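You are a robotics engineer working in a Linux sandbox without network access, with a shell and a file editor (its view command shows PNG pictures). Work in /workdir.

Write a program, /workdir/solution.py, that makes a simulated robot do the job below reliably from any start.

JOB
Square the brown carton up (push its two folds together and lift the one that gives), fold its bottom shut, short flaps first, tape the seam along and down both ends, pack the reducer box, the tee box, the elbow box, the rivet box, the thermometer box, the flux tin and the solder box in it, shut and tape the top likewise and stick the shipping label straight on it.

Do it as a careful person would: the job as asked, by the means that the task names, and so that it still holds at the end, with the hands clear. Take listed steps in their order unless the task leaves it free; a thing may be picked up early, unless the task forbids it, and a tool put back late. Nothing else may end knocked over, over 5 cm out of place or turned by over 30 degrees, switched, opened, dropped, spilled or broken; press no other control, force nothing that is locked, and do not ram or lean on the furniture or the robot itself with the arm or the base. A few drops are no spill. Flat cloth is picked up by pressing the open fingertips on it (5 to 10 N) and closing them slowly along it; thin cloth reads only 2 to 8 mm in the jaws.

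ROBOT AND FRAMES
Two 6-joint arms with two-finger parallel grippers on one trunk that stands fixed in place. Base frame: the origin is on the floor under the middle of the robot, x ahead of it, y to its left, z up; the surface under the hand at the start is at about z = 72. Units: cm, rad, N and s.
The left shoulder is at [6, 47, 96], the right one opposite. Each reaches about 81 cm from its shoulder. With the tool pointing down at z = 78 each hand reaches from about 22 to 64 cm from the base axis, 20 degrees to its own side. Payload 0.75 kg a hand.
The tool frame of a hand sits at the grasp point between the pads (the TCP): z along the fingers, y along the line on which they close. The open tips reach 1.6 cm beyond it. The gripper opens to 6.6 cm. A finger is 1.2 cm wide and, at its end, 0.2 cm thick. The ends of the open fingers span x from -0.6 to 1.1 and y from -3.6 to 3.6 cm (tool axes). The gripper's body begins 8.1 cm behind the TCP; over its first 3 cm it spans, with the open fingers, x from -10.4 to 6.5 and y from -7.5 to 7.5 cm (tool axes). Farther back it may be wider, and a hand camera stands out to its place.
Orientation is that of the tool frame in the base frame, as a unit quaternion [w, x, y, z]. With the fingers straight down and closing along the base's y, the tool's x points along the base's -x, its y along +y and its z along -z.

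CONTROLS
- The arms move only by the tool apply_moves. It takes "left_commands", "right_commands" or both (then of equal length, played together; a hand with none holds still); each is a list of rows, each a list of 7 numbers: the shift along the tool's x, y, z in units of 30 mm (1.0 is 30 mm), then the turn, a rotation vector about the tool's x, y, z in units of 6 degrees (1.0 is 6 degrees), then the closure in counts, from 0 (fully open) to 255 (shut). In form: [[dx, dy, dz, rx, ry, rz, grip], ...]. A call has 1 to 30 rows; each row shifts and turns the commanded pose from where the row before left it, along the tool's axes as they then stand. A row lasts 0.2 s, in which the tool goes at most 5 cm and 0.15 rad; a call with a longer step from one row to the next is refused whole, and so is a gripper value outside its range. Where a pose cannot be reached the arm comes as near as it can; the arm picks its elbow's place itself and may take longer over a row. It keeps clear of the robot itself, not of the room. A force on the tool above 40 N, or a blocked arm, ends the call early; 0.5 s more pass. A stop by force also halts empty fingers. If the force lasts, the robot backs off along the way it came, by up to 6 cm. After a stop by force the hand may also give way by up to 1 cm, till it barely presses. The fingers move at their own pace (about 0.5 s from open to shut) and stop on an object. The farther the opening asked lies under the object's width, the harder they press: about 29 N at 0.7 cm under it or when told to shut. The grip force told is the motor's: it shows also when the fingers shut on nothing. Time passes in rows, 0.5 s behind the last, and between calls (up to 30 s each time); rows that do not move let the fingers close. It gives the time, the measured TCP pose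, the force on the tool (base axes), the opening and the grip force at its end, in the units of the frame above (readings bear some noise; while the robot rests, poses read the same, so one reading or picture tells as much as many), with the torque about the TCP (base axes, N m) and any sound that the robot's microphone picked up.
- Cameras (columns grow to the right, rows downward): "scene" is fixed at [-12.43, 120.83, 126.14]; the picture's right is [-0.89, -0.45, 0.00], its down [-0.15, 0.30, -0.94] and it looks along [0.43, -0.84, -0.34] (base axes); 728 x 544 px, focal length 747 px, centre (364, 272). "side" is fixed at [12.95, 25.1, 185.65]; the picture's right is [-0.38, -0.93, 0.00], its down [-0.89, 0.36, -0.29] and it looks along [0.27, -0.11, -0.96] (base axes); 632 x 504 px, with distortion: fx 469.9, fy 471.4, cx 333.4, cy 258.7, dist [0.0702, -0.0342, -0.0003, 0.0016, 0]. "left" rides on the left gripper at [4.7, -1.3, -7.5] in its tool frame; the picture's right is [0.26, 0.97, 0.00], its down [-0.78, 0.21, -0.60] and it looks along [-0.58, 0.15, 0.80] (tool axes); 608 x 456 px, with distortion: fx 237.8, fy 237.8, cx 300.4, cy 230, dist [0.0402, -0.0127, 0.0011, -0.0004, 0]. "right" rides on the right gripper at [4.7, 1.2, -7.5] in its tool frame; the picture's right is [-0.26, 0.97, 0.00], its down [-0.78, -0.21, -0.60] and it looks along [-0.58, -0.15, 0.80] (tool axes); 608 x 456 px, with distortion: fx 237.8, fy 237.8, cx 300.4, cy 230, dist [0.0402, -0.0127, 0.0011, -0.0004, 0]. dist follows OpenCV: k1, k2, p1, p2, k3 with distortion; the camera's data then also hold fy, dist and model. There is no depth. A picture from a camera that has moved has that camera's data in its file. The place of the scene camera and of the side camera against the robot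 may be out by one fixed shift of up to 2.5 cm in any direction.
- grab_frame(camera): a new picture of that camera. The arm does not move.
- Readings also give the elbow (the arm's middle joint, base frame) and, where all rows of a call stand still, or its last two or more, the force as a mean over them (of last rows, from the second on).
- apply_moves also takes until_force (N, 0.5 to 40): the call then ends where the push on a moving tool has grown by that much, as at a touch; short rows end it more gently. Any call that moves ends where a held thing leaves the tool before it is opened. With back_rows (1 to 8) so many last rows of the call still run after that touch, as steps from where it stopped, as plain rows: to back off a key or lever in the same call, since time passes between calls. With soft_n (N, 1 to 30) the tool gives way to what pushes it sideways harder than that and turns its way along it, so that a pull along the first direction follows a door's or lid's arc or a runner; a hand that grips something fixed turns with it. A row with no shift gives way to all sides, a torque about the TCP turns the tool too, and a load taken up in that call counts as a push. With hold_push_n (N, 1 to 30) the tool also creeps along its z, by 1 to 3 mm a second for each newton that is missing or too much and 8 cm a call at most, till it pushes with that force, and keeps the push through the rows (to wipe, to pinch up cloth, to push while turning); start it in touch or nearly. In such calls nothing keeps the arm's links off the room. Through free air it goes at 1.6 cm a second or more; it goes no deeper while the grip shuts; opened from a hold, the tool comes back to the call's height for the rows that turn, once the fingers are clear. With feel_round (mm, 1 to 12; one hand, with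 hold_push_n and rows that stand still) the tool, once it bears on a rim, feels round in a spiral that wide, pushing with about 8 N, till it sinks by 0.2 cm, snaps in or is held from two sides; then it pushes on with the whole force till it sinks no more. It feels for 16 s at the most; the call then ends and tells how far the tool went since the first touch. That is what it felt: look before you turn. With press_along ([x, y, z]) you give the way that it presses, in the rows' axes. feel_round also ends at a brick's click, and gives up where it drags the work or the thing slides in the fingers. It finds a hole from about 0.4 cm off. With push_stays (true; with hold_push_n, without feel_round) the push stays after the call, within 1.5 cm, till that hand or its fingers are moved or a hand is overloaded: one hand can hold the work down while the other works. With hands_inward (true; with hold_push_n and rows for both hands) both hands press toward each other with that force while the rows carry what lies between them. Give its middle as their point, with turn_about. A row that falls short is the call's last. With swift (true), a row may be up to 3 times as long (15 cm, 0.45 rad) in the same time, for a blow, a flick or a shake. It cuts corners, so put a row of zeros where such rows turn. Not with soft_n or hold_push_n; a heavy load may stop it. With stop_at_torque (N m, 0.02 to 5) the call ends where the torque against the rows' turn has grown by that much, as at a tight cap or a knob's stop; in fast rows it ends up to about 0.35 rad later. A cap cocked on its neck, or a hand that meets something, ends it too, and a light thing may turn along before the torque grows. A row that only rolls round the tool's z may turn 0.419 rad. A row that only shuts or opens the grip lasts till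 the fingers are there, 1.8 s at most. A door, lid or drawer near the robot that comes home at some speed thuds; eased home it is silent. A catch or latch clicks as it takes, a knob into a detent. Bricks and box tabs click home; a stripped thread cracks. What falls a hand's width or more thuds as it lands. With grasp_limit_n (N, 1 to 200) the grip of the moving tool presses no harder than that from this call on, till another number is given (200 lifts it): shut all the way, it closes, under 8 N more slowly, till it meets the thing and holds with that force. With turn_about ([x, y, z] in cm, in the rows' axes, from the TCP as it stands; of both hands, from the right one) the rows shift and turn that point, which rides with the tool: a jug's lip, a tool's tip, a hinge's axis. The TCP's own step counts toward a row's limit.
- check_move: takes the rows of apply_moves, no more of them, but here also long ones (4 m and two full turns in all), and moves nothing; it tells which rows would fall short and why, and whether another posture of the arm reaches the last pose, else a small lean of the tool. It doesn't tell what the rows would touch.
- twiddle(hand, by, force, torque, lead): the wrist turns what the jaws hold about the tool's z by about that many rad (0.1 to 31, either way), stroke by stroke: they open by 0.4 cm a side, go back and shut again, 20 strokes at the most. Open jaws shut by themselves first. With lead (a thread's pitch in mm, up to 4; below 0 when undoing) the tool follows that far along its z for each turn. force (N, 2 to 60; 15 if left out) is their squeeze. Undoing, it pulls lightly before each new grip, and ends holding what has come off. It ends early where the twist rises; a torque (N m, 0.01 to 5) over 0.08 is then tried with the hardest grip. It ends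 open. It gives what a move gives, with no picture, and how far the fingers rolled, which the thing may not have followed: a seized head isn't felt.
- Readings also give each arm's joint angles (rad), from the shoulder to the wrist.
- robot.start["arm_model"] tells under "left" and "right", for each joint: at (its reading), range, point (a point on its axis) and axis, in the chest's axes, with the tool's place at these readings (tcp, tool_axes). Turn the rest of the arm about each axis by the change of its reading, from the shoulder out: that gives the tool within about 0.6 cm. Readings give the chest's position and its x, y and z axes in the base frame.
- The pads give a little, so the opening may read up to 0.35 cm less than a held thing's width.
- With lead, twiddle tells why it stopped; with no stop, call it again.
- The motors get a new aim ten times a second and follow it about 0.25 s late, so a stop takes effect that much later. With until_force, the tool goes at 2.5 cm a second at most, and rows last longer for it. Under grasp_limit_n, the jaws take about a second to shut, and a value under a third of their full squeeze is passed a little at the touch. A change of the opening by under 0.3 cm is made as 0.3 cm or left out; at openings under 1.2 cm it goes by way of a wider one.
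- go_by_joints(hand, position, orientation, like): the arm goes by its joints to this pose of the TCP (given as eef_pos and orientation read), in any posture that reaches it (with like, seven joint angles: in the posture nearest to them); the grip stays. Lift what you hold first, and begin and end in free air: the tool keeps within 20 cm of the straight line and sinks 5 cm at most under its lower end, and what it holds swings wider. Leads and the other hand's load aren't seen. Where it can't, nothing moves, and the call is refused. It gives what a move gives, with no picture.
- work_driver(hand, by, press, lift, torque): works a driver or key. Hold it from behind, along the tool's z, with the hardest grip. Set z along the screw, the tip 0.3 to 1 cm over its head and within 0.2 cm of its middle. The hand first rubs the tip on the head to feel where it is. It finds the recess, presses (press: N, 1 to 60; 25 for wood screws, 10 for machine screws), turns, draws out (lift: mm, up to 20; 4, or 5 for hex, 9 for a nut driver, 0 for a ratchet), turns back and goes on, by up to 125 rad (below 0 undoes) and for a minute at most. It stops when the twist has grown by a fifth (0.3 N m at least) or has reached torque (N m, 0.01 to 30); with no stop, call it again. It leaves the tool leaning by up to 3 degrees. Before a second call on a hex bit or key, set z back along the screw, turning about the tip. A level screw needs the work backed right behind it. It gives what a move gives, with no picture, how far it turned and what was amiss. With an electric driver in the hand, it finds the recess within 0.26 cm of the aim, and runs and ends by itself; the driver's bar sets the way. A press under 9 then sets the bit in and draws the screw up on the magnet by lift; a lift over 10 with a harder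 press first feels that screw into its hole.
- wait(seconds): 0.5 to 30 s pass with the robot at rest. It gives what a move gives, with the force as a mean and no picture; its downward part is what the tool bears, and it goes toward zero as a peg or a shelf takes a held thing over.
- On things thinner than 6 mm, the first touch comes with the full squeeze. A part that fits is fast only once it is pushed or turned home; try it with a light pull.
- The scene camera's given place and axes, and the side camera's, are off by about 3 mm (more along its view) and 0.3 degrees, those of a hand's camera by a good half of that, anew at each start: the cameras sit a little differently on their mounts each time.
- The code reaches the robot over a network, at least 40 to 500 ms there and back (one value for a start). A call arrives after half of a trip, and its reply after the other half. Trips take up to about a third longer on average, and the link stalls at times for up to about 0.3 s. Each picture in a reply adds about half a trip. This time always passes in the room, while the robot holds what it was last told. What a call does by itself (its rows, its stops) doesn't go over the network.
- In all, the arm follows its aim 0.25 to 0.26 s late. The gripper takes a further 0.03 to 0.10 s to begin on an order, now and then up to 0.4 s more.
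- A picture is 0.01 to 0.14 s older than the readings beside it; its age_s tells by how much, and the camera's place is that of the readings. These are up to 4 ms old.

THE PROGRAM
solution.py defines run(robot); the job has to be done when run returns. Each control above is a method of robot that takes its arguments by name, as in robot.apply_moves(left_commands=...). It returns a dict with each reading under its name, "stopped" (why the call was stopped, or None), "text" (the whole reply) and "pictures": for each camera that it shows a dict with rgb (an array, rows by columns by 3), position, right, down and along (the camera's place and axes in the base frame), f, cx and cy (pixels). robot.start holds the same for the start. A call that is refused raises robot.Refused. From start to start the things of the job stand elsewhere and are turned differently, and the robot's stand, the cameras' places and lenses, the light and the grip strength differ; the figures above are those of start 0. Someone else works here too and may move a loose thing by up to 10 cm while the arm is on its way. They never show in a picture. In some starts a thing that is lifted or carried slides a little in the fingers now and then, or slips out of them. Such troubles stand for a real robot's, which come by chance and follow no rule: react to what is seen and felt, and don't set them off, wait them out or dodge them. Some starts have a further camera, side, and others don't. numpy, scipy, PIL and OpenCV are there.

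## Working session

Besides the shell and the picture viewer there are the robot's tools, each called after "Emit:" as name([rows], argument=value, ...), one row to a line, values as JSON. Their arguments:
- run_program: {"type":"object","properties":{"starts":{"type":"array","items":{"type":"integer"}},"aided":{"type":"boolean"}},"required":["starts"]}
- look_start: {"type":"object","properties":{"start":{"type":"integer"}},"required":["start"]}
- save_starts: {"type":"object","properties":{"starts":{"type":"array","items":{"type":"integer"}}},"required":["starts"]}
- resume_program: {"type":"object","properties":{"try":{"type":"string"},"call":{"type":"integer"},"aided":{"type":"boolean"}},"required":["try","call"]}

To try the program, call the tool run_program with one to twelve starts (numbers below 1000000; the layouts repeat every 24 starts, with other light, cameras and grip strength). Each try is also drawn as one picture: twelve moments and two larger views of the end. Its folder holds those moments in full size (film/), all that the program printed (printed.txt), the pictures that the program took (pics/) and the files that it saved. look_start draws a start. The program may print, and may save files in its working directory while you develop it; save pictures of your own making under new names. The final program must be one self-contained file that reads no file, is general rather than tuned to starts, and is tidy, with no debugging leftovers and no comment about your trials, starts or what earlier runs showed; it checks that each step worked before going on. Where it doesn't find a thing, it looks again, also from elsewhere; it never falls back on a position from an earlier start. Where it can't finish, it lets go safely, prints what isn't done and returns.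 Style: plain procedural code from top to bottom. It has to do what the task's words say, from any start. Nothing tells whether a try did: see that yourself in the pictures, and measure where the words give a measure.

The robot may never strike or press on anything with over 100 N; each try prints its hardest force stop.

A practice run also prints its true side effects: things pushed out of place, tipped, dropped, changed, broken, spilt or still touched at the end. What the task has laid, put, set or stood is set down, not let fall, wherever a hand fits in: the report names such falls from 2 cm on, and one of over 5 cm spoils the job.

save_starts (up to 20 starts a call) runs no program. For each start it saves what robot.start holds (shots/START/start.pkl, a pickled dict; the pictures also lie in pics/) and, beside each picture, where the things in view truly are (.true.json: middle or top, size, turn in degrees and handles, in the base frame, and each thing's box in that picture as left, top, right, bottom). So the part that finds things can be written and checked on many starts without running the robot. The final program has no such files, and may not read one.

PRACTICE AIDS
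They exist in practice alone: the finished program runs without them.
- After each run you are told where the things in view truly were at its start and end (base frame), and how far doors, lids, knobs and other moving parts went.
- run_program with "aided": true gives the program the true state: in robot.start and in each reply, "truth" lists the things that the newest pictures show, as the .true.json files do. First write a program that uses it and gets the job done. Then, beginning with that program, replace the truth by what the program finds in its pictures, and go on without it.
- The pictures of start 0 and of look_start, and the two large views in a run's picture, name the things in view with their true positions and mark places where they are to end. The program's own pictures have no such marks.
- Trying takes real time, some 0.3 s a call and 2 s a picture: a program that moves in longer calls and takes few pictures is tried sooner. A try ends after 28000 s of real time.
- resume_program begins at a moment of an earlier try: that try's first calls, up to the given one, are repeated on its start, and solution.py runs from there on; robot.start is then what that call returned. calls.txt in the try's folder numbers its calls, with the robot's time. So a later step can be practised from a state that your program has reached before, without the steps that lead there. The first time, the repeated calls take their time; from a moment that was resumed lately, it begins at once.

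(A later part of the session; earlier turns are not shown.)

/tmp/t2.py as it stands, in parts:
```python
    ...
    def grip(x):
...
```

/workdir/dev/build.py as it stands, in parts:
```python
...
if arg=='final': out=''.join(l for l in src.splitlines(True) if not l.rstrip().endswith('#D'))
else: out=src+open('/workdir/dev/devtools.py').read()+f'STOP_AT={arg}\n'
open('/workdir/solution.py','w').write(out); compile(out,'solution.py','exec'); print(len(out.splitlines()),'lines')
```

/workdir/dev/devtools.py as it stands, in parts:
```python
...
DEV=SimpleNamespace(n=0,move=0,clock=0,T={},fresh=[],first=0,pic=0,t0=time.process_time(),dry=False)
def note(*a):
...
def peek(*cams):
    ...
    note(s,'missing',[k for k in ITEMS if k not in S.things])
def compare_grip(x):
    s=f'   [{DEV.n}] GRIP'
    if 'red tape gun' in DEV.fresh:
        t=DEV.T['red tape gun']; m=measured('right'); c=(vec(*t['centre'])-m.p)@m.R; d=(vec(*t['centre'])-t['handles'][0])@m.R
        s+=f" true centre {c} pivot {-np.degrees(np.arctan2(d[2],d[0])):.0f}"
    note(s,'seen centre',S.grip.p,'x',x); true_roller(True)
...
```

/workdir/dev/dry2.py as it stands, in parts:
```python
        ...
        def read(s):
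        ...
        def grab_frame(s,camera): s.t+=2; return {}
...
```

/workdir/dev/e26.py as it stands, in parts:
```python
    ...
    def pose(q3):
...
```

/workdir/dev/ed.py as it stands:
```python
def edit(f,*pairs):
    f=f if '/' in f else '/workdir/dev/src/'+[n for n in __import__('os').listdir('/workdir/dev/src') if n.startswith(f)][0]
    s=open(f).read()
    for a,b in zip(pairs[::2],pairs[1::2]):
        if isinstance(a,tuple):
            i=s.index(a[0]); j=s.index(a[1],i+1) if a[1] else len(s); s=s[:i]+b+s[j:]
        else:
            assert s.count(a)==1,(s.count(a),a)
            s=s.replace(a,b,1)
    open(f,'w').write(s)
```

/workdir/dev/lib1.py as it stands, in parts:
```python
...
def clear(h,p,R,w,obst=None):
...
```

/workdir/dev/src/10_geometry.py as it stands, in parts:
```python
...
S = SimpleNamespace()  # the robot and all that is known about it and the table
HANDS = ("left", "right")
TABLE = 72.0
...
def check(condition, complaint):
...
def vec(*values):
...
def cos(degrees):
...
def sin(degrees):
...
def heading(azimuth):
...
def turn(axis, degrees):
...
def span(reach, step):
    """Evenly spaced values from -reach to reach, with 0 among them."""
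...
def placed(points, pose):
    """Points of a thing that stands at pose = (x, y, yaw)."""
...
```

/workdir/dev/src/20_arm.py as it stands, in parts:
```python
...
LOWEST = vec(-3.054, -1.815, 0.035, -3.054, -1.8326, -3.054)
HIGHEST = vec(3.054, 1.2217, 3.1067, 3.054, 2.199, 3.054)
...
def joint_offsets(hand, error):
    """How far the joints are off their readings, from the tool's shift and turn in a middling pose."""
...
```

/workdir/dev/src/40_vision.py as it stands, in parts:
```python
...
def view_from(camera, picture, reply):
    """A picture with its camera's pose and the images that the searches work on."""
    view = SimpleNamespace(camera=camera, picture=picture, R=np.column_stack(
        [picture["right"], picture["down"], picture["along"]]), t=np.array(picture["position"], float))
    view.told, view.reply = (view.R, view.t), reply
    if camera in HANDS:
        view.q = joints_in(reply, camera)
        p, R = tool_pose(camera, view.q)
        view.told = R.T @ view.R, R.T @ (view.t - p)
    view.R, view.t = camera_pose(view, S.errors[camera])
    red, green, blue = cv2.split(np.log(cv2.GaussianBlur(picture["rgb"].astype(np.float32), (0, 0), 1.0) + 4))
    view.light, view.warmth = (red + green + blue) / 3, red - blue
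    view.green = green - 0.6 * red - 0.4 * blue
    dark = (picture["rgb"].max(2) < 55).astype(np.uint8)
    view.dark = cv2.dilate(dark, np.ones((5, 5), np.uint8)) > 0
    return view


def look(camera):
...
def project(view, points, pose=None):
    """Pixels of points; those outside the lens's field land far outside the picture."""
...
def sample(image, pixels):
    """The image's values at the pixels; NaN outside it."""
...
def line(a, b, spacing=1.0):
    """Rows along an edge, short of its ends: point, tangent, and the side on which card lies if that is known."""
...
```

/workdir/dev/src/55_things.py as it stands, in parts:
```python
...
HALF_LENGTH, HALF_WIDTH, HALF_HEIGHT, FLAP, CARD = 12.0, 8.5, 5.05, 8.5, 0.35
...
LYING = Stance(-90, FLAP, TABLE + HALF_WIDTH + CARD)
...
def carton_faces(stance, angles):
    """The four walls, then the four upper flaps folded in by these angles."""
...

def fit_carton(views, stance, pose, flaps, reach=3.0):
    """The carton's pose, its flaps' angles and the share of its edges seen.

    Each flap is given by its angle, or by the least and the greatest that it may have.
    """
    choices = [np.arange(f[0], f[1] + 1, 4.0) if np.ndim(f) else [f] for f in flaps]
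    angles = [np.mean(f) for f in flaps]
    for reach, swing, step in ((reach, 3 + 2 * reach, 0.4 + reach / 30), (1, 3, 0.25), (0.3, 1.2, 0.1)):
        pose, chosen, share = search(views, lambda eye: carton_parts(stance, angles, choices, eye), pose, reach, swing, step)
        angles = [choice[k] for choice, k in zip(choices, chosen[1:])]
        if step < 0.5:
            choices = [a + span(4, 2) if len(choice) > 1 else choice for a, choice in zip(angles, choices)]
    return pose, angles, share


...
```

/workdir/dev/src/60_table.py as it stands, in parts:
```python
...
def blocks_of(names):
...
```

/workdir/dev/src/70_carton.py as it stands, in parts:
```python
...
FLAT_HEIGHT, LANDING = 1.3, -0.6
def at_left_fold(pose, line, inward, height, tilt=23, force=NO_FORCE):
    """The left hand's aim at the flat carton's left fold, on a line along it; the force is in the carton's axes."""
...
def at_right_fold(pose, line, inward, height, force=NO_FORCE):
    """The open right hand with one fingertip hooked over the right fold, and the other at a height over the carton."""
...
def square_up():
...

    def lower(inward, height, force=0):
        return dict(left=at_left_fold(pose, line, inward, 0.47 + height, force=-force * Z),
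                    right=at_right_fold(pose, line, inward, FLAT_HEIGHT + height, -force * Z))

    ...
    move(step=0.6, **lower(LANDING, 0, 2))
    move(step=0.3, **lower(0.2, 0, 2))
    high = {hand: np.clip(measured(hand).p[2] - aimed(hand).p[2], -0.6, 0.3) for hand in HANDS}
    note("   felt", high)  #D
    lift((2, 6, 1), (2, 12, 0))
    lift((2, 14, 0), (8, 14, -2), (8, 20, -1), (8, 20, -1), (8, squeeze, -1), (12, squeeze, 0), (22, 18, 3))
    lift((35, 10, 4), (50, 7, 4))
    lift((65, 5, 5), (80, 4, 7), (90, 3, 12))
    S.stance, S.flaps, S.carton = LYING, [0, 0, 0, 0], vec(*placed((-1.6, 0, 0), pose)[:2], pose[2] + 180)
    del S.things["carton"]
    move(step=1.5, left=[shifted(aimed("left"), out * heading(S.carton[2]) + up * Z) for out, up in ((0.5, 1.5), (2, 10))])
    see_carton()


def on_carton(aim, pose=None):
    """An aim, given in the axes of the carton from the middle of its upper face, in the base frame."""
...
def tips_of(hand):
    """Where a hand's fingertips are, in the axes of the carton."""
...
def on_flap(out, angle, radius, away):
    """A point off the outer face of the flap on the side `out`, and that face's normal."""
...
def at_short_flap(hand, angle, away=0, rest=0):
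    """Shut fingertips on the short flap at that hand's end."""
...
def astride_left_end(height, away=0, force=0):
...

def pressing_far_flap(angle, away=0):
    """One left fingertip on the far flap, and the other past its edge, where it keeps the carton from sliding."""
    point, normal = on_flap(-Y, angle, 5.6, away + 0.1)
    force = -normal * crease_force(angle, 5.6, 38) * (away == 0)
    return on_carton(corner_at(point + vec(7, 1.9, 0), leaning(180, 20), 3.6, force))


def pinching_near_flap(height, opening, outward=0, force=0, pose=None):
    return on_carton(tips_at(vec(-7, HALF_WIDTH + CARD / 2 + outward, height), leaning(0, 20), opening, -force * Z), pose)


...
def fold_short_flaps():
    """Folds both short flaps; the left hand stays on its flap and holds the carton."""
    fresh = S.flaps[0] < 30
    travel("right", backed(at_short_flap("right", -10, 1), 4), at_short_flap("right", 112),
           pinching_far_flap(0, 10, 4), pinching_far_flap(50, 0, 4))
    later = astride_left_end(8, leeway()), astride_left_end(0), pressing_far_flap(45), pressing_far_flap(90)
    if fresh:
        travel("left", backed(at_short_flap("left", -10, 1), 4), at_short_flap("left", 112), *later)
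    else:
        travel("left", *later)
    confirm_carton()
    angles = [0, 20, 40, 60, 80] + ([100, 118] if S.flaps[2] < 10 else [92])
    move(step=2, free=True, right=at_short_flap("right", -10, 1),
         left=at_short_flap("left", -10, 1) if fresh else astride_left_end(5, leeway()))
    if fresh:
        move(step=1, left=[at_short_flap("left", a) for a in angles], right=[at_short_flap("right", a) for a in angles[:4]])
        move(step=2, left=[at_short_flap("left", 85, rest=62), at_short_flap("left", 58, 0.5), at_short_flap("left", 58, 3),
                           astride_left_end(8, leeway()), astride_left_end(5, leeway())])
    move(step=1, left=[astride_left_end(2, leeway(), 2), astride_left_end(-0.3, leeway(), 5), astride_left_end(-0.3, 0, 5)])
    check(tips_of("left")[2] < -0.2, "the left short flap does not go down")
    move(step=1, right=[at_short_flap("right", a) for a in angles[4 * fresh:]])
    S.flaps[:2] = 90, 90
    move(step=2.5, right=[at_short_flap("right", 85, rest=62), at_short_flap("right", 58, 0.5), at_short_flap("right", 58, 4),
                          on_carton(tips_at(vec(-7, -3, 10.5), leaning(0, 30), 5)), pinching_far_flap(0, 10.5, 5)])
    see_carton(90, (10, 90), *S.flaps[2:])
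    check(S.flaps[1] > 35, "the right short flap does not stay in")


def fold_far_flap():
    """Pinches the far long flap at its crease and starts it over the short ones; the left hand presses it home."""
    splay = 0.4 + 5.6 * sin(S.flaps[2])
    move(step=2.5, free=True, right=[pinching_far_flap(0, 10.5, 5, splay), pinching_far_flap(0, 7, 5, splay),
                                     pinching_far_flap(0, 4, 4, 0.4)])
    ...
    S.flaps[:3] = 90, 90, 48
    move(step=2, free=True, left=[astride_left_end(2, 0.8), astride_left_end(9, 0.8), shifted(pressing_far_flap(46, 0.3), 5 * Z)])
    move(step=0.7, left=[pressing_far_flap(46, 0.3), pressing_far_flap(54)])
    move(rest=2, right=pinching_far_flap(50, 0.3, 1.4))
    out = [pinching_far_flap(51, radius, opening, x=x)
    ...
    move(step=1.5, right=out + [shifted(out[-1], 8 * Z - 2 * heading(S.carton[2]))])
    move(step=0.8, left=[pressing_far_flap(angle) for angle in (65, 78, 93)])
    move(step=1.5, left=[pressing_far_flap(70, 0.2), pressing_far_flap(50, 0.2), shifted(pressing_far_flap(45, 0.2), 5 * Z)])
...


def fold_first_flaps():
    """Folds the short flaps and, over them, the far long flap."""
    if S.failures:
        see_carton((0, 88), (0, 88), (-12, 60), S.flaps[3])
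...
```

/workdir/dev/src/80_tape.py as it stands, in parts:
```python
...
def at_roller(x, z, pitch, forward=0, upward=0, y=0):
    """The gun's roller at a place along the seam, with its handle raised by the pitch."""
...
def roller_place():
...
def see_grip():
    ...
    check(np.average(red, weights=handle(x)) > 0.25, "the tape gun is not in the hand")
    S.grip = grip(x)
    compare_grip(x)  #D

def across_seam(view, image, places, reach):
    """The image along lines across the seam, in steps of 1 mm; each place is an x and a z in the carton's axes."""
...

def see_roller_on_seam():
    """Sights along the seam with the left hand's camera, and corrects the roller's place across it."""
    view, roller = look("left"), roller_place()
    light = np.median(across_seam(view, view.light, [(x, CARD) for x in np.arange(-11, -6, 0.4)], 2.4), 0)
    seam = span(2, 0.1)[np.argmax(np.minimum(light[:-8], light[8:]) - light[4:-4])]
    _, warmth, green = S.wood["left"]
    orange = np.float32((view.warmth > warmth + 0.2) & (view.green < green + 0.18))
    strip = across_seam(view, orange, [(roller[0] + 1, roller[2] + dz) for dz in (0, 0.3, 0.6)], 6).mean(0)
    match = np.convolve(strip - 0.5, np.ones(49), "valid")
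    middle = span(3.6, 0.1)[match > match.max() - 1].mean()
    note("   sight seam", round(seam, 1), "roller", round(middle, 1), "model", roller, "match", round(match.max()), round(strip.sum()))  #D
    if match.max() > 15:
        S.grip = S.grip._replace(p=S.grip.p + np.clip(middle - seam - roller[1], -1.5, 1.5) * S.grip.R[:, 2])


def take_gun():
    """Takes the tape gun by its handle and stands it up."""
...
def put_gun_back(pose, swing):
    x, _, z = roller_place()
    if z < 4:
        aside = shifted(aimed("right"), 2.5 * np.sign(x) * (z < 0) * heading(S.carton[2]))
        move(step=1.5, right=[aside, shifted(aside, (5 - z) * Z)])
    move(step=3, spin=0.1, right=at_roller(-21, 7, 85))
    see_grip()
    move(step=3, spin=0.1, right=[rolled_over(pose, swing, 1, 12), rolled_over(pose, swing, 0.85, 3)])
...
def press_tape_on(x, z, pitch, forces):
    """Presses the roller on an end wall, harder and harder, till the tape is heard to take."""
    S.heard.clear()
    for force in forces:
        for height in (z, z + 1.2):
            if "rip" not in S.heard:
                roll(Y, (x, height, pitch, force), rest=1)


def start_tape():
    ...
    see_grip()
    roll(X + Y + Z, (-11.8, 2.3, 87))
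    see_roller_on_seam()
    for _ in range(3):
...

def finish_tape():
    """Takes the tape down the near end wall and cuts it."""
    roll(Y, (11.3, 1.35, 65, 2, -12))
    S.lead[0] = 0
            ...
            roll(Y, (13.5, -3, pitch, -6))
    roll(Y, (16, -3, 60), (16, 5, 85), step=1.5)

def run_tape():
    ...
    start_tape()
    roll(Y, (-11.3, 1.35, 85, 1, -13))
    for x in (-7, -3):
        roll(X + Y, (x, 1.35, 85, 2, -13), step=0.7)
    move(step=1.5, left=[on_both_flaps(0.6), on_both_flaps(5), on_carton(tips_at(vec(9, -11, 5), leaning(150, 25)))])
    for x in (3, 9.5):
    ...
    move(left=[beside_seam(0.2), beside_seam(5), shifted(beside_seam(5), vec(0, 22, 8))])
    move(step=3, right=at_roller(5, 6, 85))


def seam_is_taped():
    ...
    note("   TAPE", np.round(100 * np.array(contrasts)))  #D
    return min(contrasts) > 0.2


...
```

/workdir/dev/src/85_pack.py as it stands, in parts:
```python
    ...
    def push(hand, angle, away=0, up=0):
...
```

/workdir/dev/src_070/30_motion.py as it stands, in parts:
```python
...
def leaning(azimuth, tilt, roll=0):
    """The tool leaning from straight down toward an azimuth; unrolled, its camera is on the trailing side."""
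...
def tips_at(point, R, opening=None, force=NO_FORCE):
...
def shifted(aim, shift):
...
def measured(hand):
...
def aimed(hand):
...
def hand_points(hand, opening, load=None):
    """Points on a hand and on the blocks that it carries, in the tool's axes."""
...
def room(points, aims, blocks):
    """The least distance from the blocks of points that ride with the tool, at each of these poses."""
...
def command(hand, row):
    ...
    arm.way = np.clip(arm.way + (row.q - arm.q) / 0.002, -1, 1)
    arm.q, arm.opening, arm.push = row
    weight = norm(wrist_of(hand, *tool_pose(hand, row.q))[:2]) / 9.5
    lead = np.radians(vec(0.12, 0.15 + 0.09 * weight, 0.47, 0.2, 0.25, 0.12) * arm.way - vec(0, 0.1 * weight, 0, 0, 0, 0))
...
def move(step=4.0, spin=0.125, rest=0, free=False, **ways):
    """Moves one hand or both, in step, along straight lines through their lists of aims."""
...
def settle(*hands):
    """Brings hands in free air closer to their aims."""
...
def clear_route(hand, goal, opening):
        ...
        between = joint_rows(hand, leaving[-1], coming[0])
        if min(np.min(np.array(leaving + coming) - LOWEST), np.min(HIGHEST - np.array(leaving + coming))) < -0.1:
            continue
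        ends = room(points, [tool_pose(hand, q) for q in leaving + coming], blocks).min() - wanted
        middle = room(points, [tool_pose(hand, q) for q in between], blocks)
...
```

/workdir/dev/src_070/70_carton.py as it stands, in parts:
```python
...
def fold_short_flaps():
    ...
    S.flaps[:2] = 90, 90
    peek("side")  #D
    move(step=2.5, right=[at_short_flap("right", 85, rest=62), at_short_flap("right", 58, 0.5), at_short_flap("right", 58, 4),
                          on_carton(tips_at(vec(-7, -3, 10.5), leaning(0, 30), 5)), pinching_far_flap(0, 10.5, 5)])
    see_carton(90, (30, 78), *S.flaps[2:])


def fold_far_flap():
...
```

```bash
cd /workdir/dev; cp -r src src_071; cat > /tmp/e1.py <<'E'
exec(open('ed.py').read())
edit('40','''    view.green = green - 0.6 * red - 0.4 * blue
''','''    view.green = green - 0.6 * red - 0.4 * blue
    sharp = np.log(picture["rgb"].astype(np.float32).mean(2) + 4)
    view.grain = cv2.GaussianBlur(np.abs(sharp - cv2.GaussianBlur(sharp, (0, 0), 1.2)), (0, 0), 0.9)
''')
edit('55','''def fit_carton(views,''','''def cut_edge_angle(views, stance, pose, side, least, most):
    """A flap's angle, from where the zigzag of its cut edge shows."""
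    def zigzag(angle):
        o, u, v = carton_faces(stance, [angle] * 4)[4 + side]
        points = placed(line(o + v, o + u + v, 0.5)[:, :3], pose)
        return sum(np.percentile(np.nan_to_num(sample(view.grain, project(view, points))), 35) for view in views)
    return max(np.arange(least, most + 1, 2.0), key=zigzag)


def fit_carton(views,''',
'''for a, choice in zip(angles, choices)]
''','''for a, choice in zip(angles, choices)]
    angles[2:] = [cut_edge_angle(views, stance, pose, side, *flaps[side]) if np.ndim(flaps[side]) else flaps[side] for side in (2, 3)]
''')
edit('30','''    arm.q, arm.opening, arm.push = row
''','''    offsets = joint_offsets(hand, S.errors[hand])
    arm.q, arm.opening, arm.push = np.clip(row.q, LOWEST + offsets, HIGHEST + offsets), row.opening, row.push
''',
'''        if min(np.min(np.array(leaving + coming) - LOWEST), np.min(HIGHEST - np.array(leaving + coming))) < -0.1:
            continue
''','''        read = np.array(leaving[1:] + coming[:-1]).reshape(-1, 6) - joint_offsets(hand, S.errors[hand])
        if (read < LOWEST - 0.1).any() or (read > HIGHEST + 0.1).any():
            continue
''')
edit('70',('''    def lower(inward''','''    S.stance, S.flaps, S.carton = LYING'''),'''    def lower(height, inward=0, force=0):
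        return dict(left=at_left_fold(pose, line, LANDING, 0.47 + height, force=-force * Z),
                    right=at_right_fold(pose, line, LANDING + inward, FLAT_HEIGHT + height, -force * Z))

    def lift(*stages):
        """Each stage is the angle of the short walls, the squeeze and the right hand's downward push."""
        ways = {"left": [], "right": []}
        for angle, force, down in stages:
            slide, up = np.interp(angle, (45, 80), (LANDING, 7)), np.interp(angle, (30, 50, 80), (0, 0.7, 1.1))
            ways["left"].append(at_left_fold(pose, line, slide + up * cos(angle), 0.47 + up + high["left"],
                                             np.interp(angle, (45, 80), (23, 44)), force * X - Z * (angle < 30)))
            ways["right"].append(at_right_fold(pose, line, 17 * (1 - cos(angle)) - slide, 0.7 + 17 * sin(angle) + high["right"],
                                               -force * X - down * Z))
        move(step=0.8, **ways)
        overshoot = (measured("left").p - aimed("left").p - measured("right").p + aimed("right").p) @ heading(pose[2])
        note("   overshoot", stages[-1], round(overshoot, 1)); peek("side") if 2 < stages[-1][0] < 60 else 0  #D
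        if overshoot < -1.3 and stages[-1][0] > 2:
            lift((2, 10, 0), (2, 0, 0))
        check(overshoot < 2.5, "a finger has slipped off the carton's fold")
        check(overshoot > -1.3, "the carton does not give")

    sprung = S.sizes["carton"][2]
    move(free=True, **lower(5 + sprung))
    move(free=True, **lower(2 + sprung))
    settle(*HANDS)
    move(step=0.6, **lower(0, force=2))
    move(step=0.3, **lower(0, 1.5, 2))
    high = {hand: np.clip(measured(hand).p[2] - aimed(hand).p[2], -0.4, 0.3) for hand in HANDS}
    note("   felt", high)  #D
    if not S.failures: experiment(pose, line, high, squeeze)  #D
    lift((2, 6, 1), (2, 12, 0))
    lift((4, 14, -1), (4, squeeze, -1), (4, squeeze, -1), (7, squeeze, -1), (7, squeeze, -1), (12, squeeze, 0), (22, 18, 3))
    lift((35, 10, 4), (50, 7, 4))
    lift((65, 5, 5), (80, 4, 7), (90, 3, 12))
''',
('''def pressing_far_flap''','''def pinching_near_flap'''),'''def over_far_flap(angle, up=0):
    """The left fingers' flank on the far flap's edge, which it pushes straight down, so that the carton does not slide."""
    edge, face = on_flap(-Y, angle, FLAP, 0)[0], on_flap(-Y, angle, FLAP - 2.2, 0)[0]
    R = leaning(200, 58)
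    tip = vec(7.5, edge[1] - 2.2, max(edge[2] - 0.5, face[2]) + up)
    return on_carton(tips_at(tip - 0.6 * R[:, 0], R, 0, -6 * Z * (up == 0)))


''',
'pressing_far_flap(45), pressing_far_flap(90)','over_far_flap(48, 3), over_far_flap(90)',
'''    angles = [0, 20, 40, 60, 80] + ([100, 118] if S.flaps[2] < 10 else [92])
''','''    angles = [0, 20, 40, 60, 80] + ([100, 118] if S.flaps[2] < 10 else [92])
''',
'''    move(step=1, right=[at_short_flap("right", a) for a in angles[4 * fresh:]])''','''    move(step=1, right=[at_short_flap("right", min(a, 108)) for a in angles[4 * fresh:]])''',
'''[at_short_flap("right", 85, rest=62), at_short_flap("right", 58, 0.5), at_short_flap("right", 58, 4),''','''[at_short_flap("right", 85, rest=57), at_short_flap("right", 54, 0.5), at_short_flap("right", 54, 4),''',
'''    move(step=2, free=True, left=[astride_left_end(2, 0.8), astride_left_end(9, 0.8), shifted(pressing_far_flap(46, 0.3), 5 * Z)])
    move(step=0.7, left=[pressing_far_flap(46, 0.3), pressing_far_flap(54)])
''','''    move(step=2.5, left=[astride_left_end(2, 0.8), astride_left_end(11, 0.8)])
    move(free=True, left=over_far_flap(50, 4))
    move(step=0.7, left=[over_far_flap(50, 0.5), over_far_flap(54)])
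    peek("side", "scene")  #D
''',
('''    move(step=0.8, left=[pressing_far_flap(angle)''','''

def fold_first_flaps'''),'''    peek("side")  #D
    move(step=0.8, left=[over_far_flap(angle) for angle in (65, 78, 93)])
    check(tips_of("left")[2] < 2, "the far flap does not go down")
    move(step=1.5, left=[over_far_flap(70, 0.3), over_far_flap(48, 0.5), over_far_flap(48, 4)])
    move(left=shifted(aimed("left"), vec(0, 8, 4)))
''')
edit('80',('''    S.grip = grip(x)
''','''    compare_grip'''),'''    S.grip = grip(x * vec(0.6, 0.7, 1.4, 0))  # the outline overstates the turns and understates the slide
''',
('''def see_roller_on_seam''','''def take_gun'''),'''def see_roller_on_seam():
    """Sights along the seam with the left hand's camera, and corrects the roller's place across it."""
    view, roller = look("left"), roller_place()
    light = np.median(across_seam(view, view.light, [(x, CARD) for x in np.arange(-6, 0, 0.4)], 2.4), 0)
    seam = span(2, 0.1)[np.argmax(np.minimum(light[:-8], light[8:]) - light[4:-4])]
    warmth = np.percentile(across_seam(view, view.warmth, [(roller[0] + 1, roller[2] + dz) for dz in span(1, 0.2)], 9), 65, 0)
    contrast = np.convolve(warmth, np.r_[[-0.1] * 5, [0] * 3, [1 / 45] * 45, [0] * 3, [-0.1] * 5], "valid")
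    off = span(6, 0.1)[contrast.argmax()] - seam
    note("   sight seam", round(seam, 1), "off", round(off, 1), "model", roller, "contrast", round(contrast.max(), 2))  #D
    check(contrast.max() > 0.3, "the tape gun's roller is not over the seam")
    S.grip = S.grip._replace(p=S.grip.p + (off - roller[1]) * S.grip.R[:, 2])
    return off


''',
'''    if z < 4:
        aside = shifted(aimed("right"), 2.5 * np.sign(x) * (z < 0) * heading(S.carton[2]))
        move(step=1.5, right=[aside, shifted(aside, (5 - z) * Z)])
    move(step=3, spin=0.1, right=at_roller(-21, 7, 85))
''','''    if z < 8:
        aside = shifted(aimed("right"), 2.5 * np.sign(x) * (z < 0) * heading(S.carton[2]))
        move(step=1.5, right=[aside, shifted(aside, (9 - z) * Z)])
    move(step=3, spin=0.1, right=[at_roller(x, 10, 85), at_roller(-21, 10, 85)])
''',
('''    roll(X + Y + Z, (-11.8, 2.3, 87))
    see_roller''','''

def finish_tape'''),'''    for _ in range(4):
        place = roll(X + Y + Z, (-11.8, 2.5, 87))
        if abs(see_roller_on_seam()) < 0.6 and abs(place[0] + 11.8) < 0.6:
            break
''',
'''    roll(Y, (16, -3, 60), (16, 5, 85), step=1.5)''','''    roll(Y, (16, -3, 60), (16, 5, 85), (15, 10, 85), step=1.5)''',
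'''    roll(Y, (-11.3, 1.35, 85, 1, -13))
    for x in (-7, -3):
        roll(X + Y, (x, 1.35, 85, 2, -13), step=0.7)
''','''    S.heard.clear()
    roll(Y, (-11.3, 1.35, 85, 1, -13))
    for x in (-7, -3):
        roll(X + Y, (x, 1.35, 85, 2, -13), step=0.7)
    check("rip" in S.heard and "snap" not in S.heard, "the tape does not run off the roll")
''',
'''    move(step=3, right=at_roller(5, 6, 85))
''','',
'''    return min(contrasts) > 0.2
''','''    if min(contrasts) > 0.2:
        S.flaps = [90] * 4
    return min(contrasts) > 0.2
''')
open('devtools.py','a').write('''
def experiment(pose,line,high,squeeze):
    if DEV.dry or not EXPERIMENT: return
    def L(tilt,roll,h=0,F=0,down=1):
        R=leaning(pose[2],tilt,roll); w=0.6 if roll==0 else 0.25; lead=-R[:,0] if roll==0 else R[:,1]*np.sign(R[:,1]@heading(pose[2]))
        return tips_at(placed((LANDING-20.5,line,TABLE+2*w*sin(tilt)+high['left']+h),pose)-w*lead,R,0,turn(Z,pose[2])@(F*X-down*Z))
    def Rr(a,F,down): return at_right_fold(pose,line,17*(1-cos(a))-LANDING,0.7+17*sin(a)+high['right'],-F*X-down*Z)
    last=(23,0)
    for tilt,roll in ((23,0),(31,0),(17,0),(31,-90),(24,-90),(23,0)):
        a=L(tilt,roll); free=room(hand_points('left',0),[a],blocks_of(set(S.things)-{'carton'})).min()
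        if free<0.2: note('   EXP skip',tilt,roll,round(free,1)); continue
        if (tilt,roll)!=last:
            move(step=1.5,left=[L(*last,0,0,0),L(*last,7,0,0),L(tilt,roll,7,0,0),L(tilt,roll,2,0,0)],right=Rr(2,0,1),free=False); move(step=0.6,left=L(tilt,roll,0,0,2))
        last=tilt,roll; out=[]
        move(step=0.8,left=L(tilt,roll,0,6),right=Rr(2,6,1))
        for ang,F in ((4,11),(4,17),(4,24),(7,24),(7,17)):
            move(step=0.8,rest=2,left=L(tilt,roll,0,F),right=Rr(ang,F,-1)); S.robot.grab_frame(camera='side'); T=DEV.T
            out.append(f"{T['left wall']['now']:.1f}/{T['back wall']['centre'][2]-72:.2f}")
        move(step=0.8,left=[L(tilt,roll,0,8),L(tilt,roll,0,0)],right=[Rr(2,8,1),Rr(2,0,1)]); S.robot.grab_frame(camera='side')
        note('   EXP',tilt,roll,*out,'rest',round(DEV.T['left wall']['now'],1),'free',round(free,1))
EXPERIMENT=True
''')
E
python3 /tmp/e1.py; cat build.py; sed -n 1,40p src/85_pack.py; python3 build.py; time OMP_NUM_THREADS=1 K="TROUBLE LIMIT CLEAR SINGULAR STRETCH BODY MARGIN ROUTE" python3 dry2.py 8 | cut -c1-170 | head -50
```

```text
# build.py [stop_at | final]
import glob,sys,re
src=''.join(open(f).read()+'\n' for f in sorted(glob.glob('/workdir/dev/src/*.py')))
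src=re.sub(r'\n{4,}','\n\n\n',src).rstrip()+'\n'
arg=sys.argv[1] if len(sys.argv)>1 else '99'
if arg=='final': out=''.join(l for l in src.splitlines(True) if not l.rstrip().endswith('#D'))
else: out=src+open('/workdir/dev/devtools.py').read()+f'STOP_AT={arg}\n'
open('/workdir/solution.py','w').write(out); compile(out,'solution.py','exec'); print(len(out.splitlines()),'lines')

# ---------------------------------------------------------------- packing

# Each item's place along the carton, its row, and the side from which it is slid up to a wall or neighbour.
SLOTS = {"reducer box": (-8.2, -1, 1), "tee box": (8.3, -1, -1), "elbow box": (0.1, -1, 0), "rivet box": (-9.0, 1, 1),
         "thermometer box": (8.1, 1, -1), "flux tin": (-4.2, 1, 1), "solder box": (1.2, 1, 0)}
FLOOR = 2 * CARD - 2 * HALF_HEIGHT - CARD


def tip_onto_side():
    tip_over(HALF_TURNED, [0] * 4, free_spot(43, 2, 90), {"left": (4.5, -1), "right": (4.5, -1)})


def tip_upright():
    tip_over(UPRIGHT, [0] * 4, free_spot(37, 5, 90), {"left": (2.5, 0), "right": (2.5, 0)})


def spread_long_flaps():
    """Bends the long flaps outward to make room for the hand."""
    def push(hand, angle, away=0, up=0):
        out = MIRROR[hand] * Y
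        normal = out * cos(angle) - Z * sin(angle)
        point = HALF_WIDTH * out + 6.5 * (Z * cos(angle) + out * sin(angle)) + up * Z
        point -= (away + 0.6 + 0.7 * max(0, 1 - angle / 20)) * normal
        R = turn(Y, -22 * MIRROR[hand]) @ leaning(90 * MIRROR[hand], 0)
        return on_carton(tips_at(point, R, 0, 5 * normal * min(1, angle / 8) * (away == 0)))

    for hand in HANDS:
        travel(hand, push(hand, 0, 1.2, 5), push(hand, 0), push(hand, 32))
    confirm_carton()
    move(step=2, **{hand: push(hand, 0, 1.2) for hand in HANDS})
    move(step=1, **{hand: [push(hand, angle) for angle in (0, 8, 20, 32)] for hand in HANDS})
    move(step=1.5, **{hand: [push(hand, 10, 1), push(hand, 10, 1, 7)] for hand in HANDS})
    S.flaps = [0, 0, -10, -10]
    park("right")


def packing_way(name, pose, facing, quarter, sideways):
    """Aims for grasping an item, lifting it, and lowering it into its slot with the hand leaning over the middle."""
    _, width, height = S.sizes[name]
2335 linesTraceback (most recent call last):
  File "/workdir/dev/dry2.py", line 41, in <module>
    for n in map(int,sys.argv[1:]): one(n)
                                    ~~~^^^
  File "/workdir/dev/dry2.py", line 37, in one
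    f=Fake(); t0=time.time(); G['run'](f); out=[]
                              ~~~~~~~~^^^
  File "solution.py", line 2195, in run
    if not carry_out(words, step):
           ~~~~~~~~~^^^^^^^^^^^^^
  File "solution.py", line 2178, in carry_out
    step()
    ~~~~^^
  File "solution.py", line 1889, in tape_seam
    run_tape()
    ~~~~~~~~^^
  File "solution.py", line 1854, in run_tape
    start_tape()
    ~~~~~~~~~~^^
  File "solution.py", line 1828, in start_tape
    if abs(see_roller_on_seam()) < 0.6 and abs(place[0] + 11.8) < 0.6:
       ~~~^^^^^^^^^^^^^^^^^^^^^^
TypeError: bad operand type for abs(): 'NoneType'

real	0m7.069s
user	0m6.720s
sys	0m0.281s
```

```bash
cd /workdir/dev; cat dry2.py
```

```text
# dry2.py layouts... : runs solution.py (dev build) on a perfect kinematic robot; prints warnings
import sys,os,pickle,numpy as np,time,collections
D=f'/tmp/dry{os.getpid()}'; os.makedirs(D,exist_ok=True); os.chdir(D)
L=pickle.load(open('/workdir/dev/layouts.pkl','rb')); GUNS=pickle.load(open('/workdir/dev/guns.pkl','rb'))
def one(n):
    open('log.txt','w').close(); G={}; exec(compile(open(os.environ.get('SOL','/workdir/solution.py')).read(),'solution.py','exec'),G); g=type('g',(),{})(); vars(g).update(G); S=g.S; g.DEV.dry=True
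    r0=pickle.load(open(f'/workdir/shots/{n}/start.pkl','rb')); T=L[n]
    class Fake:
        class Refused(Exception): pass
        def __init__(s): s.q={h:g.joints_in(r0,h) for h in g.HANDS}; s.g={h:0 for h in g.HANDS}; s.t=0; s.start=s.read()
        def read(s):
            r=dict(clock=s.t,stopped=None,text='heard: rip snap\n'*(s.t>0)*0,pictures={c:{} for c in('side','scene','left','right')})
            for h in s.q:
                r[h+'_joint angles']=np.insert(S.arm[h].q if s.t else s.q[h],2,0); r[h+'_opening']=max(6.6*(1-s.g[h]/255),getattr(S,'dry_width',0.3)); r[h+'_grasp_force']=0; r[h+'_eef_pos']=np.zeros(3); r[h+'_wrist_force']=[0,0,0]
            return r
        def apply_moves(s,**k):
            for h in s.q:
                if k.get(h+'_commands'): s.g[h]=k[h+'_commands'][-1][6]; m=len(k[h+'_commands'])
            s.t+=0.2*m+0.7; return s.read()
        def go_by_joints(s,hand,position,orientation,like):
            S.arm[hand].q=np.delete(like,2); s.t+=4; g.note('   HOP',g.callers(),hand); return s.read()
        def grab_frame(s,camera): s.t+=2; return {}
    def survey():
        P=lambda k,d=0:g.vec(*T[k]['centre'][:2],T[k]['yaw']+d)
        S.things={k:P(k) for k in g.ITEMS}; c=P('brown carton'); S.things['carton']=g.vec(*g.placed((8.5,0,0),c)[:2],c[2])
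        a,b=S.things['reducer box'],S.things['solder box']; yaw=g.azimuth_of(a-b)-90; S.things['order board']=g.vec(*g.placed((5.2,0,0),g.vec(*((a+b)/2)[:2],yaw))[:2],yaw)
        gun=g.vec(*GUNS[n][0][:2],GUNS[n][1]); S.things['tape gun']=gun; S.things['label feeder']=g.vec(*g.placed((7.2,-15.8,0),gun)[:2],gun[2]); S.things['tape board']=g.vec(*g.placed((0.23,-8.8,0),gun)[:2],gun[2]-90)
        for h in g.HANDS: g.travel(h,g.lookout(h,*g.LOOKOUTS[-1]))
    G['STEPS'][0]=(G['STEPS'][0][0],survey)
    drag=G['drag_flat_carton']
    def d(goal): drag(goal); S.things['carton']=goal.copy()
    def see_carton(*f,**k): S.robot.grab_frame(camera='side'); S.flaps=[float(np.mean(a)) for a in f or S.flaps]
    def fit_carton(v,st,p,f,r=3): return p.copy(),[float(np.mean(a)) for a in f],0.5+0.1*(st!=S.stance)
    G.update(fit_carton=fit_carton,drag_flat_carton=d,see_flat_things=lambda:None,see_carton=see_carton,report=lambda r:None,peek=lambda *c:None)
    if os.path.exists('/workdir/dev/drystubs.py'): exec(open('/workdir/dev/drystubs.py').read(),dict(G=G,g=g,S=S,T=T,np=np))
    g.DEV.T=collections.defaultdict(lambda:collections.defaultdict(float))
    f=Fake(); t0=time.time(); G['run'](f); out=[]
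    for l in open('log.txt'):
        if any(k in l for k in os.environ.get('K','CLEAR LIMIT MARGIN ROUTE SINGULAR STRETCH TROUBLE HOP BODY').split()): out.append(l.strip()[:150])
    print(f'== {n} time {f.t:.0f} cpu {time.time()-t0:.0f}',*out,sep='\n  ',flush=True)
for n in map(int,sys.argv[1:]): one(n)
```

```bash
cd /workdir/dev; cat drystubs.py; sed -n 40,150p src/85_pack.py; cat src/90_label.py
```

```text
import os
_FAIL=set(os.environ.get('FAIL','').split('|'))-{''}; _done=set()
def _check(c,m):
    if not c and 'way' in m: g.note('   TROUBLE',m)
    for k in _FAIL:
        if k in str(m) and (k,str(m)) not in _done: _done.add((k,str(m))); raise G['Trouble'](m)
class _V: warmth=None
_P={}
def _find_item(name,size,views,place,reach): return _P.setdefault(name,place.copy()).copy(),(1.2 if tuple(size)==tuple(g.ITEMS[name][1:]) else 0.5)
def _see_tube():
    S.robot.grab_frame(camera='side')
    if S.stance: S.flaps=[55,0,0,0]
    return bool(S.stance)
_lab=[0]
def _loc():
    _lab[0]+=1
    return (g.LABEL_PLACE,0.0)
G.update(look=lambda c:(S.robot.grab_frame(camera=c),_V)[1],find_gun=lambda v,p,r:S.things.get('tape gun',p).copy(),find_label=lambda v,p,r,h:p.copy(),find_item=_find_item,see_grip=lambda:None,see_roller_on_seam=lambda:None,
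    across_seam=lambda v,i,p,r:np.zeros((len(p),131)),check=_check,see_tube=_see_tube,label_on_carton=_loc)
S.view=_V
_ob=G['opening_of']; G['opening_of']=lambda h:max(_ob(h),4.0) if (g.callers().startswith('pack') or S.arm[h].put_back) else _ob(h)
_sv=G['STEPS'][0][1]
def _survey():
    _sv(); _P.update({k:S.things[k].copy() for k in g.ITEMS})
G['STEPS'][0]=(G['STEPS'][0][0],_survey)
def _see_carton(*f):
    S.robot.grab_frame(camera='side'); f=f or S.flaps; new=[]
    for a,old in zip(f,S.flaps):
        new.append(float(a) if not np.ndim(a) else (float(np.clip(old,*a)) if S.failures else max(50.0,a[0]+1) if a[1]>55 else float(np.mean(a))))
    S.flaps=new
G['see_carton']=_see_carton
G['fit_carton']=lambda v,st,p,f,r=3:(p.copy(),[float(np.mean(a)) for a in f],0.5+0.4*((st!=S.stance)^(r>10)))
    _, width, height = S.sizes[name]
    x, row, approach = SLOTS[name]
    pitch = np.interp(facing * x, (-8, -4, 0, 4, 8), (-24, -5, 12, 22, 32))
    azimuth = pose[2] + 90 * quarter
    R = leaning(azimuth, np.clip(pitch, -22, 27))
    middle = vec(pose[0], pose[1], level_at(pose) + height / 2)
    grasp = tips_at(middle + (height / 2 - 1.1) * Z + 0.9 * R[:, 2], R, min(OPEN, width + 2))
    held = (middle - grasp.p) @ R
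    grasp = tips_at(backed(grasp, -1.6).p, turn(heading(azimuth), sideways) @ R, grasp.opening)
    lowering = []
    for up, share, short in ((21, 0.3, 3), (14, 0.6, 2.2), (9, 0.9, 1.6), (4, 1, 1.2), (1, 1, 1), (0.4, 1, 0), (0, 1, 0)):
        R = turn(X, 20 * row * share) @ leaning(90 - 90 * facing, pitch * (share if x > 0 else 1))
        place = vec(x + short * approach, 3.8 * row * share, FLOOR + up + height / 2 * cos(20) + width / 2 * sin(20))
        lowering.append(on_carton(Aim(place - R @ held, R)))
    return grasp, lowering


def plan_packing(name, pose):
    """The way to take an item that suits the arm's joints and keeps the hand clear."""
    blocks = surroundings([name, "order board"])[1:] + carton_blocks(S.carton, S.flaps)

    def merit(choice):
        grasp, lowering = packing_way(name, pose, *choice)
        margin, path = max(joint_paths("left", [grasp, shifted(grasp, 21 * Z)] + lowering[:3:2] + lowering[-1:]), key=lambda way: way[0])
        free = room(hand_points("left", grasp.opening), [grasp, backed(grasp, 4), shifted(grasp, 12 * Z), lowering[-1]], blocks)
        return (2 * min(margin, 0.3) + 0.3 * min(path[:, 2].min(), 1.2) - 0.05 * effort("left", path[0])
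                + 0.5 * min(free[:3].min(), 1.2) + 0.2 * min(free[3], 1) - 0.02 * abs(choice[2]))

    length, width, _ = S.sizes[name]
    quarters = (0, 2) if length - width > 1 else (0, 1, 2, 3)
    choice = max(itertools.product((1, -1), quarters, (0, 12, -12)), key=merit)
    note("   plan", name, choice, round(merit(choice), 2))  #D
    return choice


def look_for(name):
    """Searches the table and the carton for an item, on whichever side it may lie."""
    length, width, height = ITEMS[name][1:]
    board = S.things["order board"]
    between = (board + S.carton) / 2
    for spot in (board, S.carton, between - 10 * X, between + 10 * X, board + 12 * Y):
        travel("left", Aim(vec(np.clip(spot[0], 28, 54), spot[1], 101), DOWNWARD, OPEN))
        views = [look("left")]
        fits = {size: find_item(name, size, views, spot, 24)
                for size in ((length, width, height), (length, height, width), (width, height, length))}
        size = max(fits, key=lambda size: fits[size][1])
        if fits[size][1] > 0.9:
            S.things[name], S.sizes[name] = fits[size][0], size
            compare_item(name, fits[size][0])  #D
            return
    raise Trouble(f"the {name} is not to be seen")


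def hover_over(name):
    """Brings the left hand over an item and looks at it from there. Returns its pose and the way to take it."""
    for _ in range(3):
        pose = S.things[name]
        choice = plan_packing(name, pose)
        grasp, lowering = packing_way(name, pose, *choice)
        travel("left", shifted(grasp, 9 * Z), grasp, shifted(grasp, 21 * Z), *lowering)
        seen, certainty = find_item(name, S.sizes[name], [look("left")], pose, 12)
        check(certainty > 0.75, f"the {name} is not where it was")
        compare_item(name, seen)  #D
        length, width, _ = S.sizes[name]
        seen[2] = pose[2] + (length > width) * wrap(seen[2] - pose[2], 180 if length - width > 1 else 90)
        S.things[name] = seen
        if norm((seen - pose) * vec(1, 1, 0.1)) < 2:
            break
    return seen, choice


def set_down(grasp):
    """Takes the item in the left hand back to where it stood."""
    high = shifted(grasp, 21 * Z)._replace(opening=0)
    move(step=2, left=shifted(aimed("left"), max(0, high.p[2] - aimed("left").p[2]) * Z))
    move(step=2.5, left=[high, grasp._replace(opening=0)])
    set_fingers("left", grasp.opening)
    S.arm["left"].put_back = None


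def pack(name):
    if S.failures or name not in S.things:
        S.things.pop(name, None)
        see_carton()
        look_for(name)
    if (np.abs(in_carton(vec(*S.things[name][:2], 0))[:2]) < (HALF_LENGTH, HALF_WIDTH)).all():
        del S.things[name]
        return
    pose, choice = hover_over(name)
    see_carton()
    grasp, lowering = packing_way(name, pose, *choice)
    move(free=True, left=shifted(grasp, 3.5 * Z))
    move(step=1.5, left=grasp)
    set_fingers("left", 0)
    check(abs(opening_of("left") - S.sizes[name][1]) < 1, f"the fingers have missed the {name}")
    del S.things[name]
    S.arm["left"].put_back = partial(set_down, grasp)
    move(free=True, left=[shifted(grasp, 21 * Z)._replace(opening=0), lowering[0]])
    move(step=1.8, left=lowering[1:-3])
    move(step=0.8, left=lowering[-3:])
    check(opening_of("left") > 1, f"the {name} has slipped from the fingers")
    set_fingers("left", opening_of("left") + 1.5)
    S.arm["left"].put_back = None
    move(step=2.5, left=lowering[-4::-1])
    compare_packed(name)  #D

# ---------------------------------------------------------------- the label

LABEL_PINCH, LABEL_PLACE = vec(-4.2, 1, 0), vec(0, 4, CARD)


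def pinching_label(azimuth):
    """The axes of a hand that pinches a corner of a label whose length runs toward the azimuth."""
    return turn(Z, azimuth) @ turn(Y, 15) @ leaning(-30, 90, 90)


def at_feeder(pose, back, up, opening=None):
    return tips_at(placed(LABEL_PINCH + vec(-back, 0, LABEL_LIES + 0.2 + up), pose), pinching_label(pose[2]), opening)


def laying(forward, up, opening=None):
    return on_carton(tips_at(LABEL_PLACE + LABEL_PINCH + vec(forward, 0, up), pinching_label(0), opening))


def dabbing(place, up, force=0):
    return on_carton(tips_at(place + up * Z, leaning(180, 20), 4, -force * Z))


def label_on_carton():
    """Where the label lies on the carton, and how far it is askew; None if it isn't there."""
    see_carton()
    height = on_carton(Aim(LABEL_PLACE, np.eye(3))).p[2]
    pose = find_label([S.view], S.carton, 12, height)
    return None if pose is None else (in_carton(vec(*pose[:2], height)), pose[2] - S.carton[2])


def take_label():
    """Draws the label from its feeder and brings it over the carton."""
    pose = S.things["label feeder"]
    for _ in range(3):
        travel("right", at_feeder(pose, 5, 9, 2.5), at_feeder(pose, 0, 0), at_feeder(pose, 10, 14), laying(1.3, 10), laying(0, 1.3))
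        seen = find_label(overview(), pose, 14, LABEL_LIES)
        check(seen is not None, "the label is not to be seen")
        astray, pose = norm(seen[:2] - pose[:2]), seen
        S.things["label feeder"] = pose
        if astray < 1.5:
            break
    move(step=2, free=True, right=at_feeder(pose, 5, 0))
    settle("right")
    move(step=1, right=at_feeder(pose, 0, 0))
    set_fingers("right", 0)
    move(step=1.5, right=[at_feeder(pose, 3, 2), at_feeder(pose, 10, 6)])
    move(step=3, free=True, right=[at_feeder(pose, 10, 14), laying(1.3, 10)])
    see_carton()
    check(find_label([S.view], pose, 2, LABEL_LIES) is None, "the label has stayed on its feeder")


def lay_label():
    """Lays the label on the near flap beside the seam, where the left hand holds it while the right lets go."""
    move(step=2, free=True, right=laying(1.3, 6.5))
    settle("right")
    peek("right", "side"); true_label()  #D
    move(step=0.6, right=[laying(1.3, 5), laying(0.6, 3), laying(0.1, 1.4)])
    place = LABEL_PLACE + X
    travel("left", dabbing(place, 7), dabbing(place, 0), dabbing(place - 6 * X, 0))
    move(free=True, left=dabbing(place, 2))
    move(step=0.7, left=[dabbing(place, 0), dabbing(place, 0, 10)])
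    move(rest=2, right=laying(0, 1.2, 1))
    move(step=0.8, right=[backed(laying(0, 1.2), 3), shifted(backed(laying(0, 1.2), 6), 3 * Z)])
    park("right")


def press_label_on(middle):
    for x in (-2, -4.8, 4.8):
        place = middle + x * X
        move(step=1.2, left=[shifted(aimed("left"), 0 * Z), shifted(aimed("left"), 2 * Z), dabbing(place, 2),
                             dabbing(place, 0), dabbing(place, 0, 10)])
    move(left=[dabbing(place, 0), dabbing(place, 8)])
    park("left")


def stick_label():
    lying = S.failures and label_on_carton()
    if lying:
        travel("left", dabbing(lying[0], 4), dabbing(lying[0] - 5 * X, 0), dabbing(lying[0] + 5 * X, 0))
        press_label_on(lying[0])
    else:
        take_label()
        lay_label()
        press_label_on(LABEL_PLACE)
    lying = label_on_carton()
    peek("scene"); true_label(); note("   label seen", lying)  #D
    check(lying, "the label is not on the carton")
    print(f"The label lies {abs(lying[1]):.0f} degrees off the carton's edges.")
```

```bash
cd /workdir/dev; sed -i 's/see_roller_on_seam=lambda:None/see_roller_on_seam=lambda:0/' drystubs.py; (OMP_NUM_THREADS=1 K="TROUBLE LIMIT CLEAR SINGULAR STRETCH BODY MARGIN ROUTE" python3 dry2.py 8 2 > /tmp/d1.txt & OMP_NUM_THREADS=1 K="TROUBLE LIMIT CLEAR SINGULAR STRETCH BODY MARGIN ROUTE" python3 dry2.py 16 23 > /tmp/d2.txt; wait); cat /tmp/d1.txt /tmp/d2.txt | cut -c1-150 | head -70
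```

```text
The label lies 0 degrees off the carton's edges.
The carton is packed, taped and labelled.
== 8 time 870 cpu 13
  CLEAR lift:1310 left solder box -0.3
  CLEAR carry_round:1451 left fixed 0.0
  CLEAR carry_round:1452 left fixed 0.0
The label lies 0 degrees off the carton's edges.
The carton is packed, taped and labelled.
== 2 time 884 cpu 13
  CLEAR square_up:1322 left reducer box 0.2
  CLEAR square_up:1323 left reducer box 0.2
  CLEAR lift:1310 left reducer box 0.2
  CLEAR lift:1310 left reducer box 0.2
  CLEAR lift:1310 left reducer box 0.2
  CLEAR lift:1310 left reducer box -0.7
  STRETCH fold_near_flap:1636 right 0.23
  MARGIN right 0.11 [0.5 0.6 1.5 -2.9 -1 0.4] [0.1 0.3 1.3 -2.9 -1.5 -1.8] [1.6 0.9 1.7 0.9 -0.4 1.1]
  CLEAR carry_round:1451 left fixed 0.0
  CLEAR carry_round:1452 left fixed 0.0
  MARGIN right 0.11 [0.5 0.6 1.5 -2.9 -1 0.4] [0.1 0.4 1.3 -2.9 -1.5 -1.6] [1.6 0.9 1.8 0.8 -0.6 0.8]
The label lies 0 degrees off the carton's edges.
The carton is packed, taped and labelled.
== 16 time 866 cpu 13
  CLEAR square_up:1322 left flux tin 0.2
  CLEAR square_up:1322 left order board 0.1
  CLEAR square_up:1323 left flux tin 0.2
  CLEAR square_up:1323 left order board 0.1
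  CLEAR lift:1310 left flux tin 0.2
  CLEAR lift:1310 left order board 0.1
  CLEAR lift:1310 left flux tin 0.2
  CLEAR lift:1310 left order board 0.1
  CLEAR lift:1310 left flux tin 0.2
  CLEAR lift:1310 left order board 0.1
  CLEAR carry_round:1451 left fixed 0.0
  CLEAR carry_round:1452 left fixed 0.0
  CLEAR carry_round:1455 right tape gun -0.4
The label lies 0 degrees off the carton's edges.
The carton is packed, taped and labelled.
== 23 time 880 cpu 13
  BODY lock_square:1394 left [20.8 33.6 87.6] 6.0
  BODY lock_square:1401 left [20.6 34.9 87.6] 5.8
  STRETCH fold_near_flap:1636 right 0.23
  MARGIN right 0.12 [0.5 0.4 1.8 -2.9 -0.9 0.5] [0.1 0.3 1.3 -2.9 -1.5 -1.8] [1.6 0.7 1.8 0.9 -0.4 1.1]
  CLEAR carry_round:1451 left fixed 0.0
  CLEAR carry_round:1452 left fixed 0.0
  CLEAR carry_round:1452 right tape gun 0.0
  CLEAR carry_round:1453 right tape gun -0.1
  CLEAR carry_round:1455 right tape gun -0.1
  MARGIN right 0.12 [0.5 0.4 1.8 -2.9 -0.9 0.5] [0.1 0.4 1.4 -2.9 -1.5 -1.6] [1.6 0.8 1.8 0.8 -0.6 0.8]
```

```bash
cd /workdir/dev; cat > /tmp/e1.py <<'E'
exec(open('ed.py').read())
edit('70','np.interp(angle, (45, 80), (LANDING, 7)), np.interp(angle, (30, 50, 80), (0, 0.7, 1.1))','np.interp(angle, (35, 70), (LANDING, 7)), np.interp(angle, (22, 35, 80), (0, 0.4, 1.1))',
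'np.interp(angle, (45, 80), (23, 44))','np.interp(angle, (50, 80), (23, 44))')
E
python3 /tmp/e1.py; python3 build.py; OMP_NUM_THREADS=1 K="TROUBLE lift over_far fold_far put_gun finish" python3 dry2.py 2 | cut -c1-150
```

```text
2335 lines
The label lies 0 degrees off the carton's edges.
The carton is packed, taped and labelled.
== 2 time 884 cpu 13
  CLEAR lift:1310 left reducer box 0.2
  CLEAR lift:1310 left reducer box 0.2
  CLEAR lift:1310 left reducer box 0.3
```

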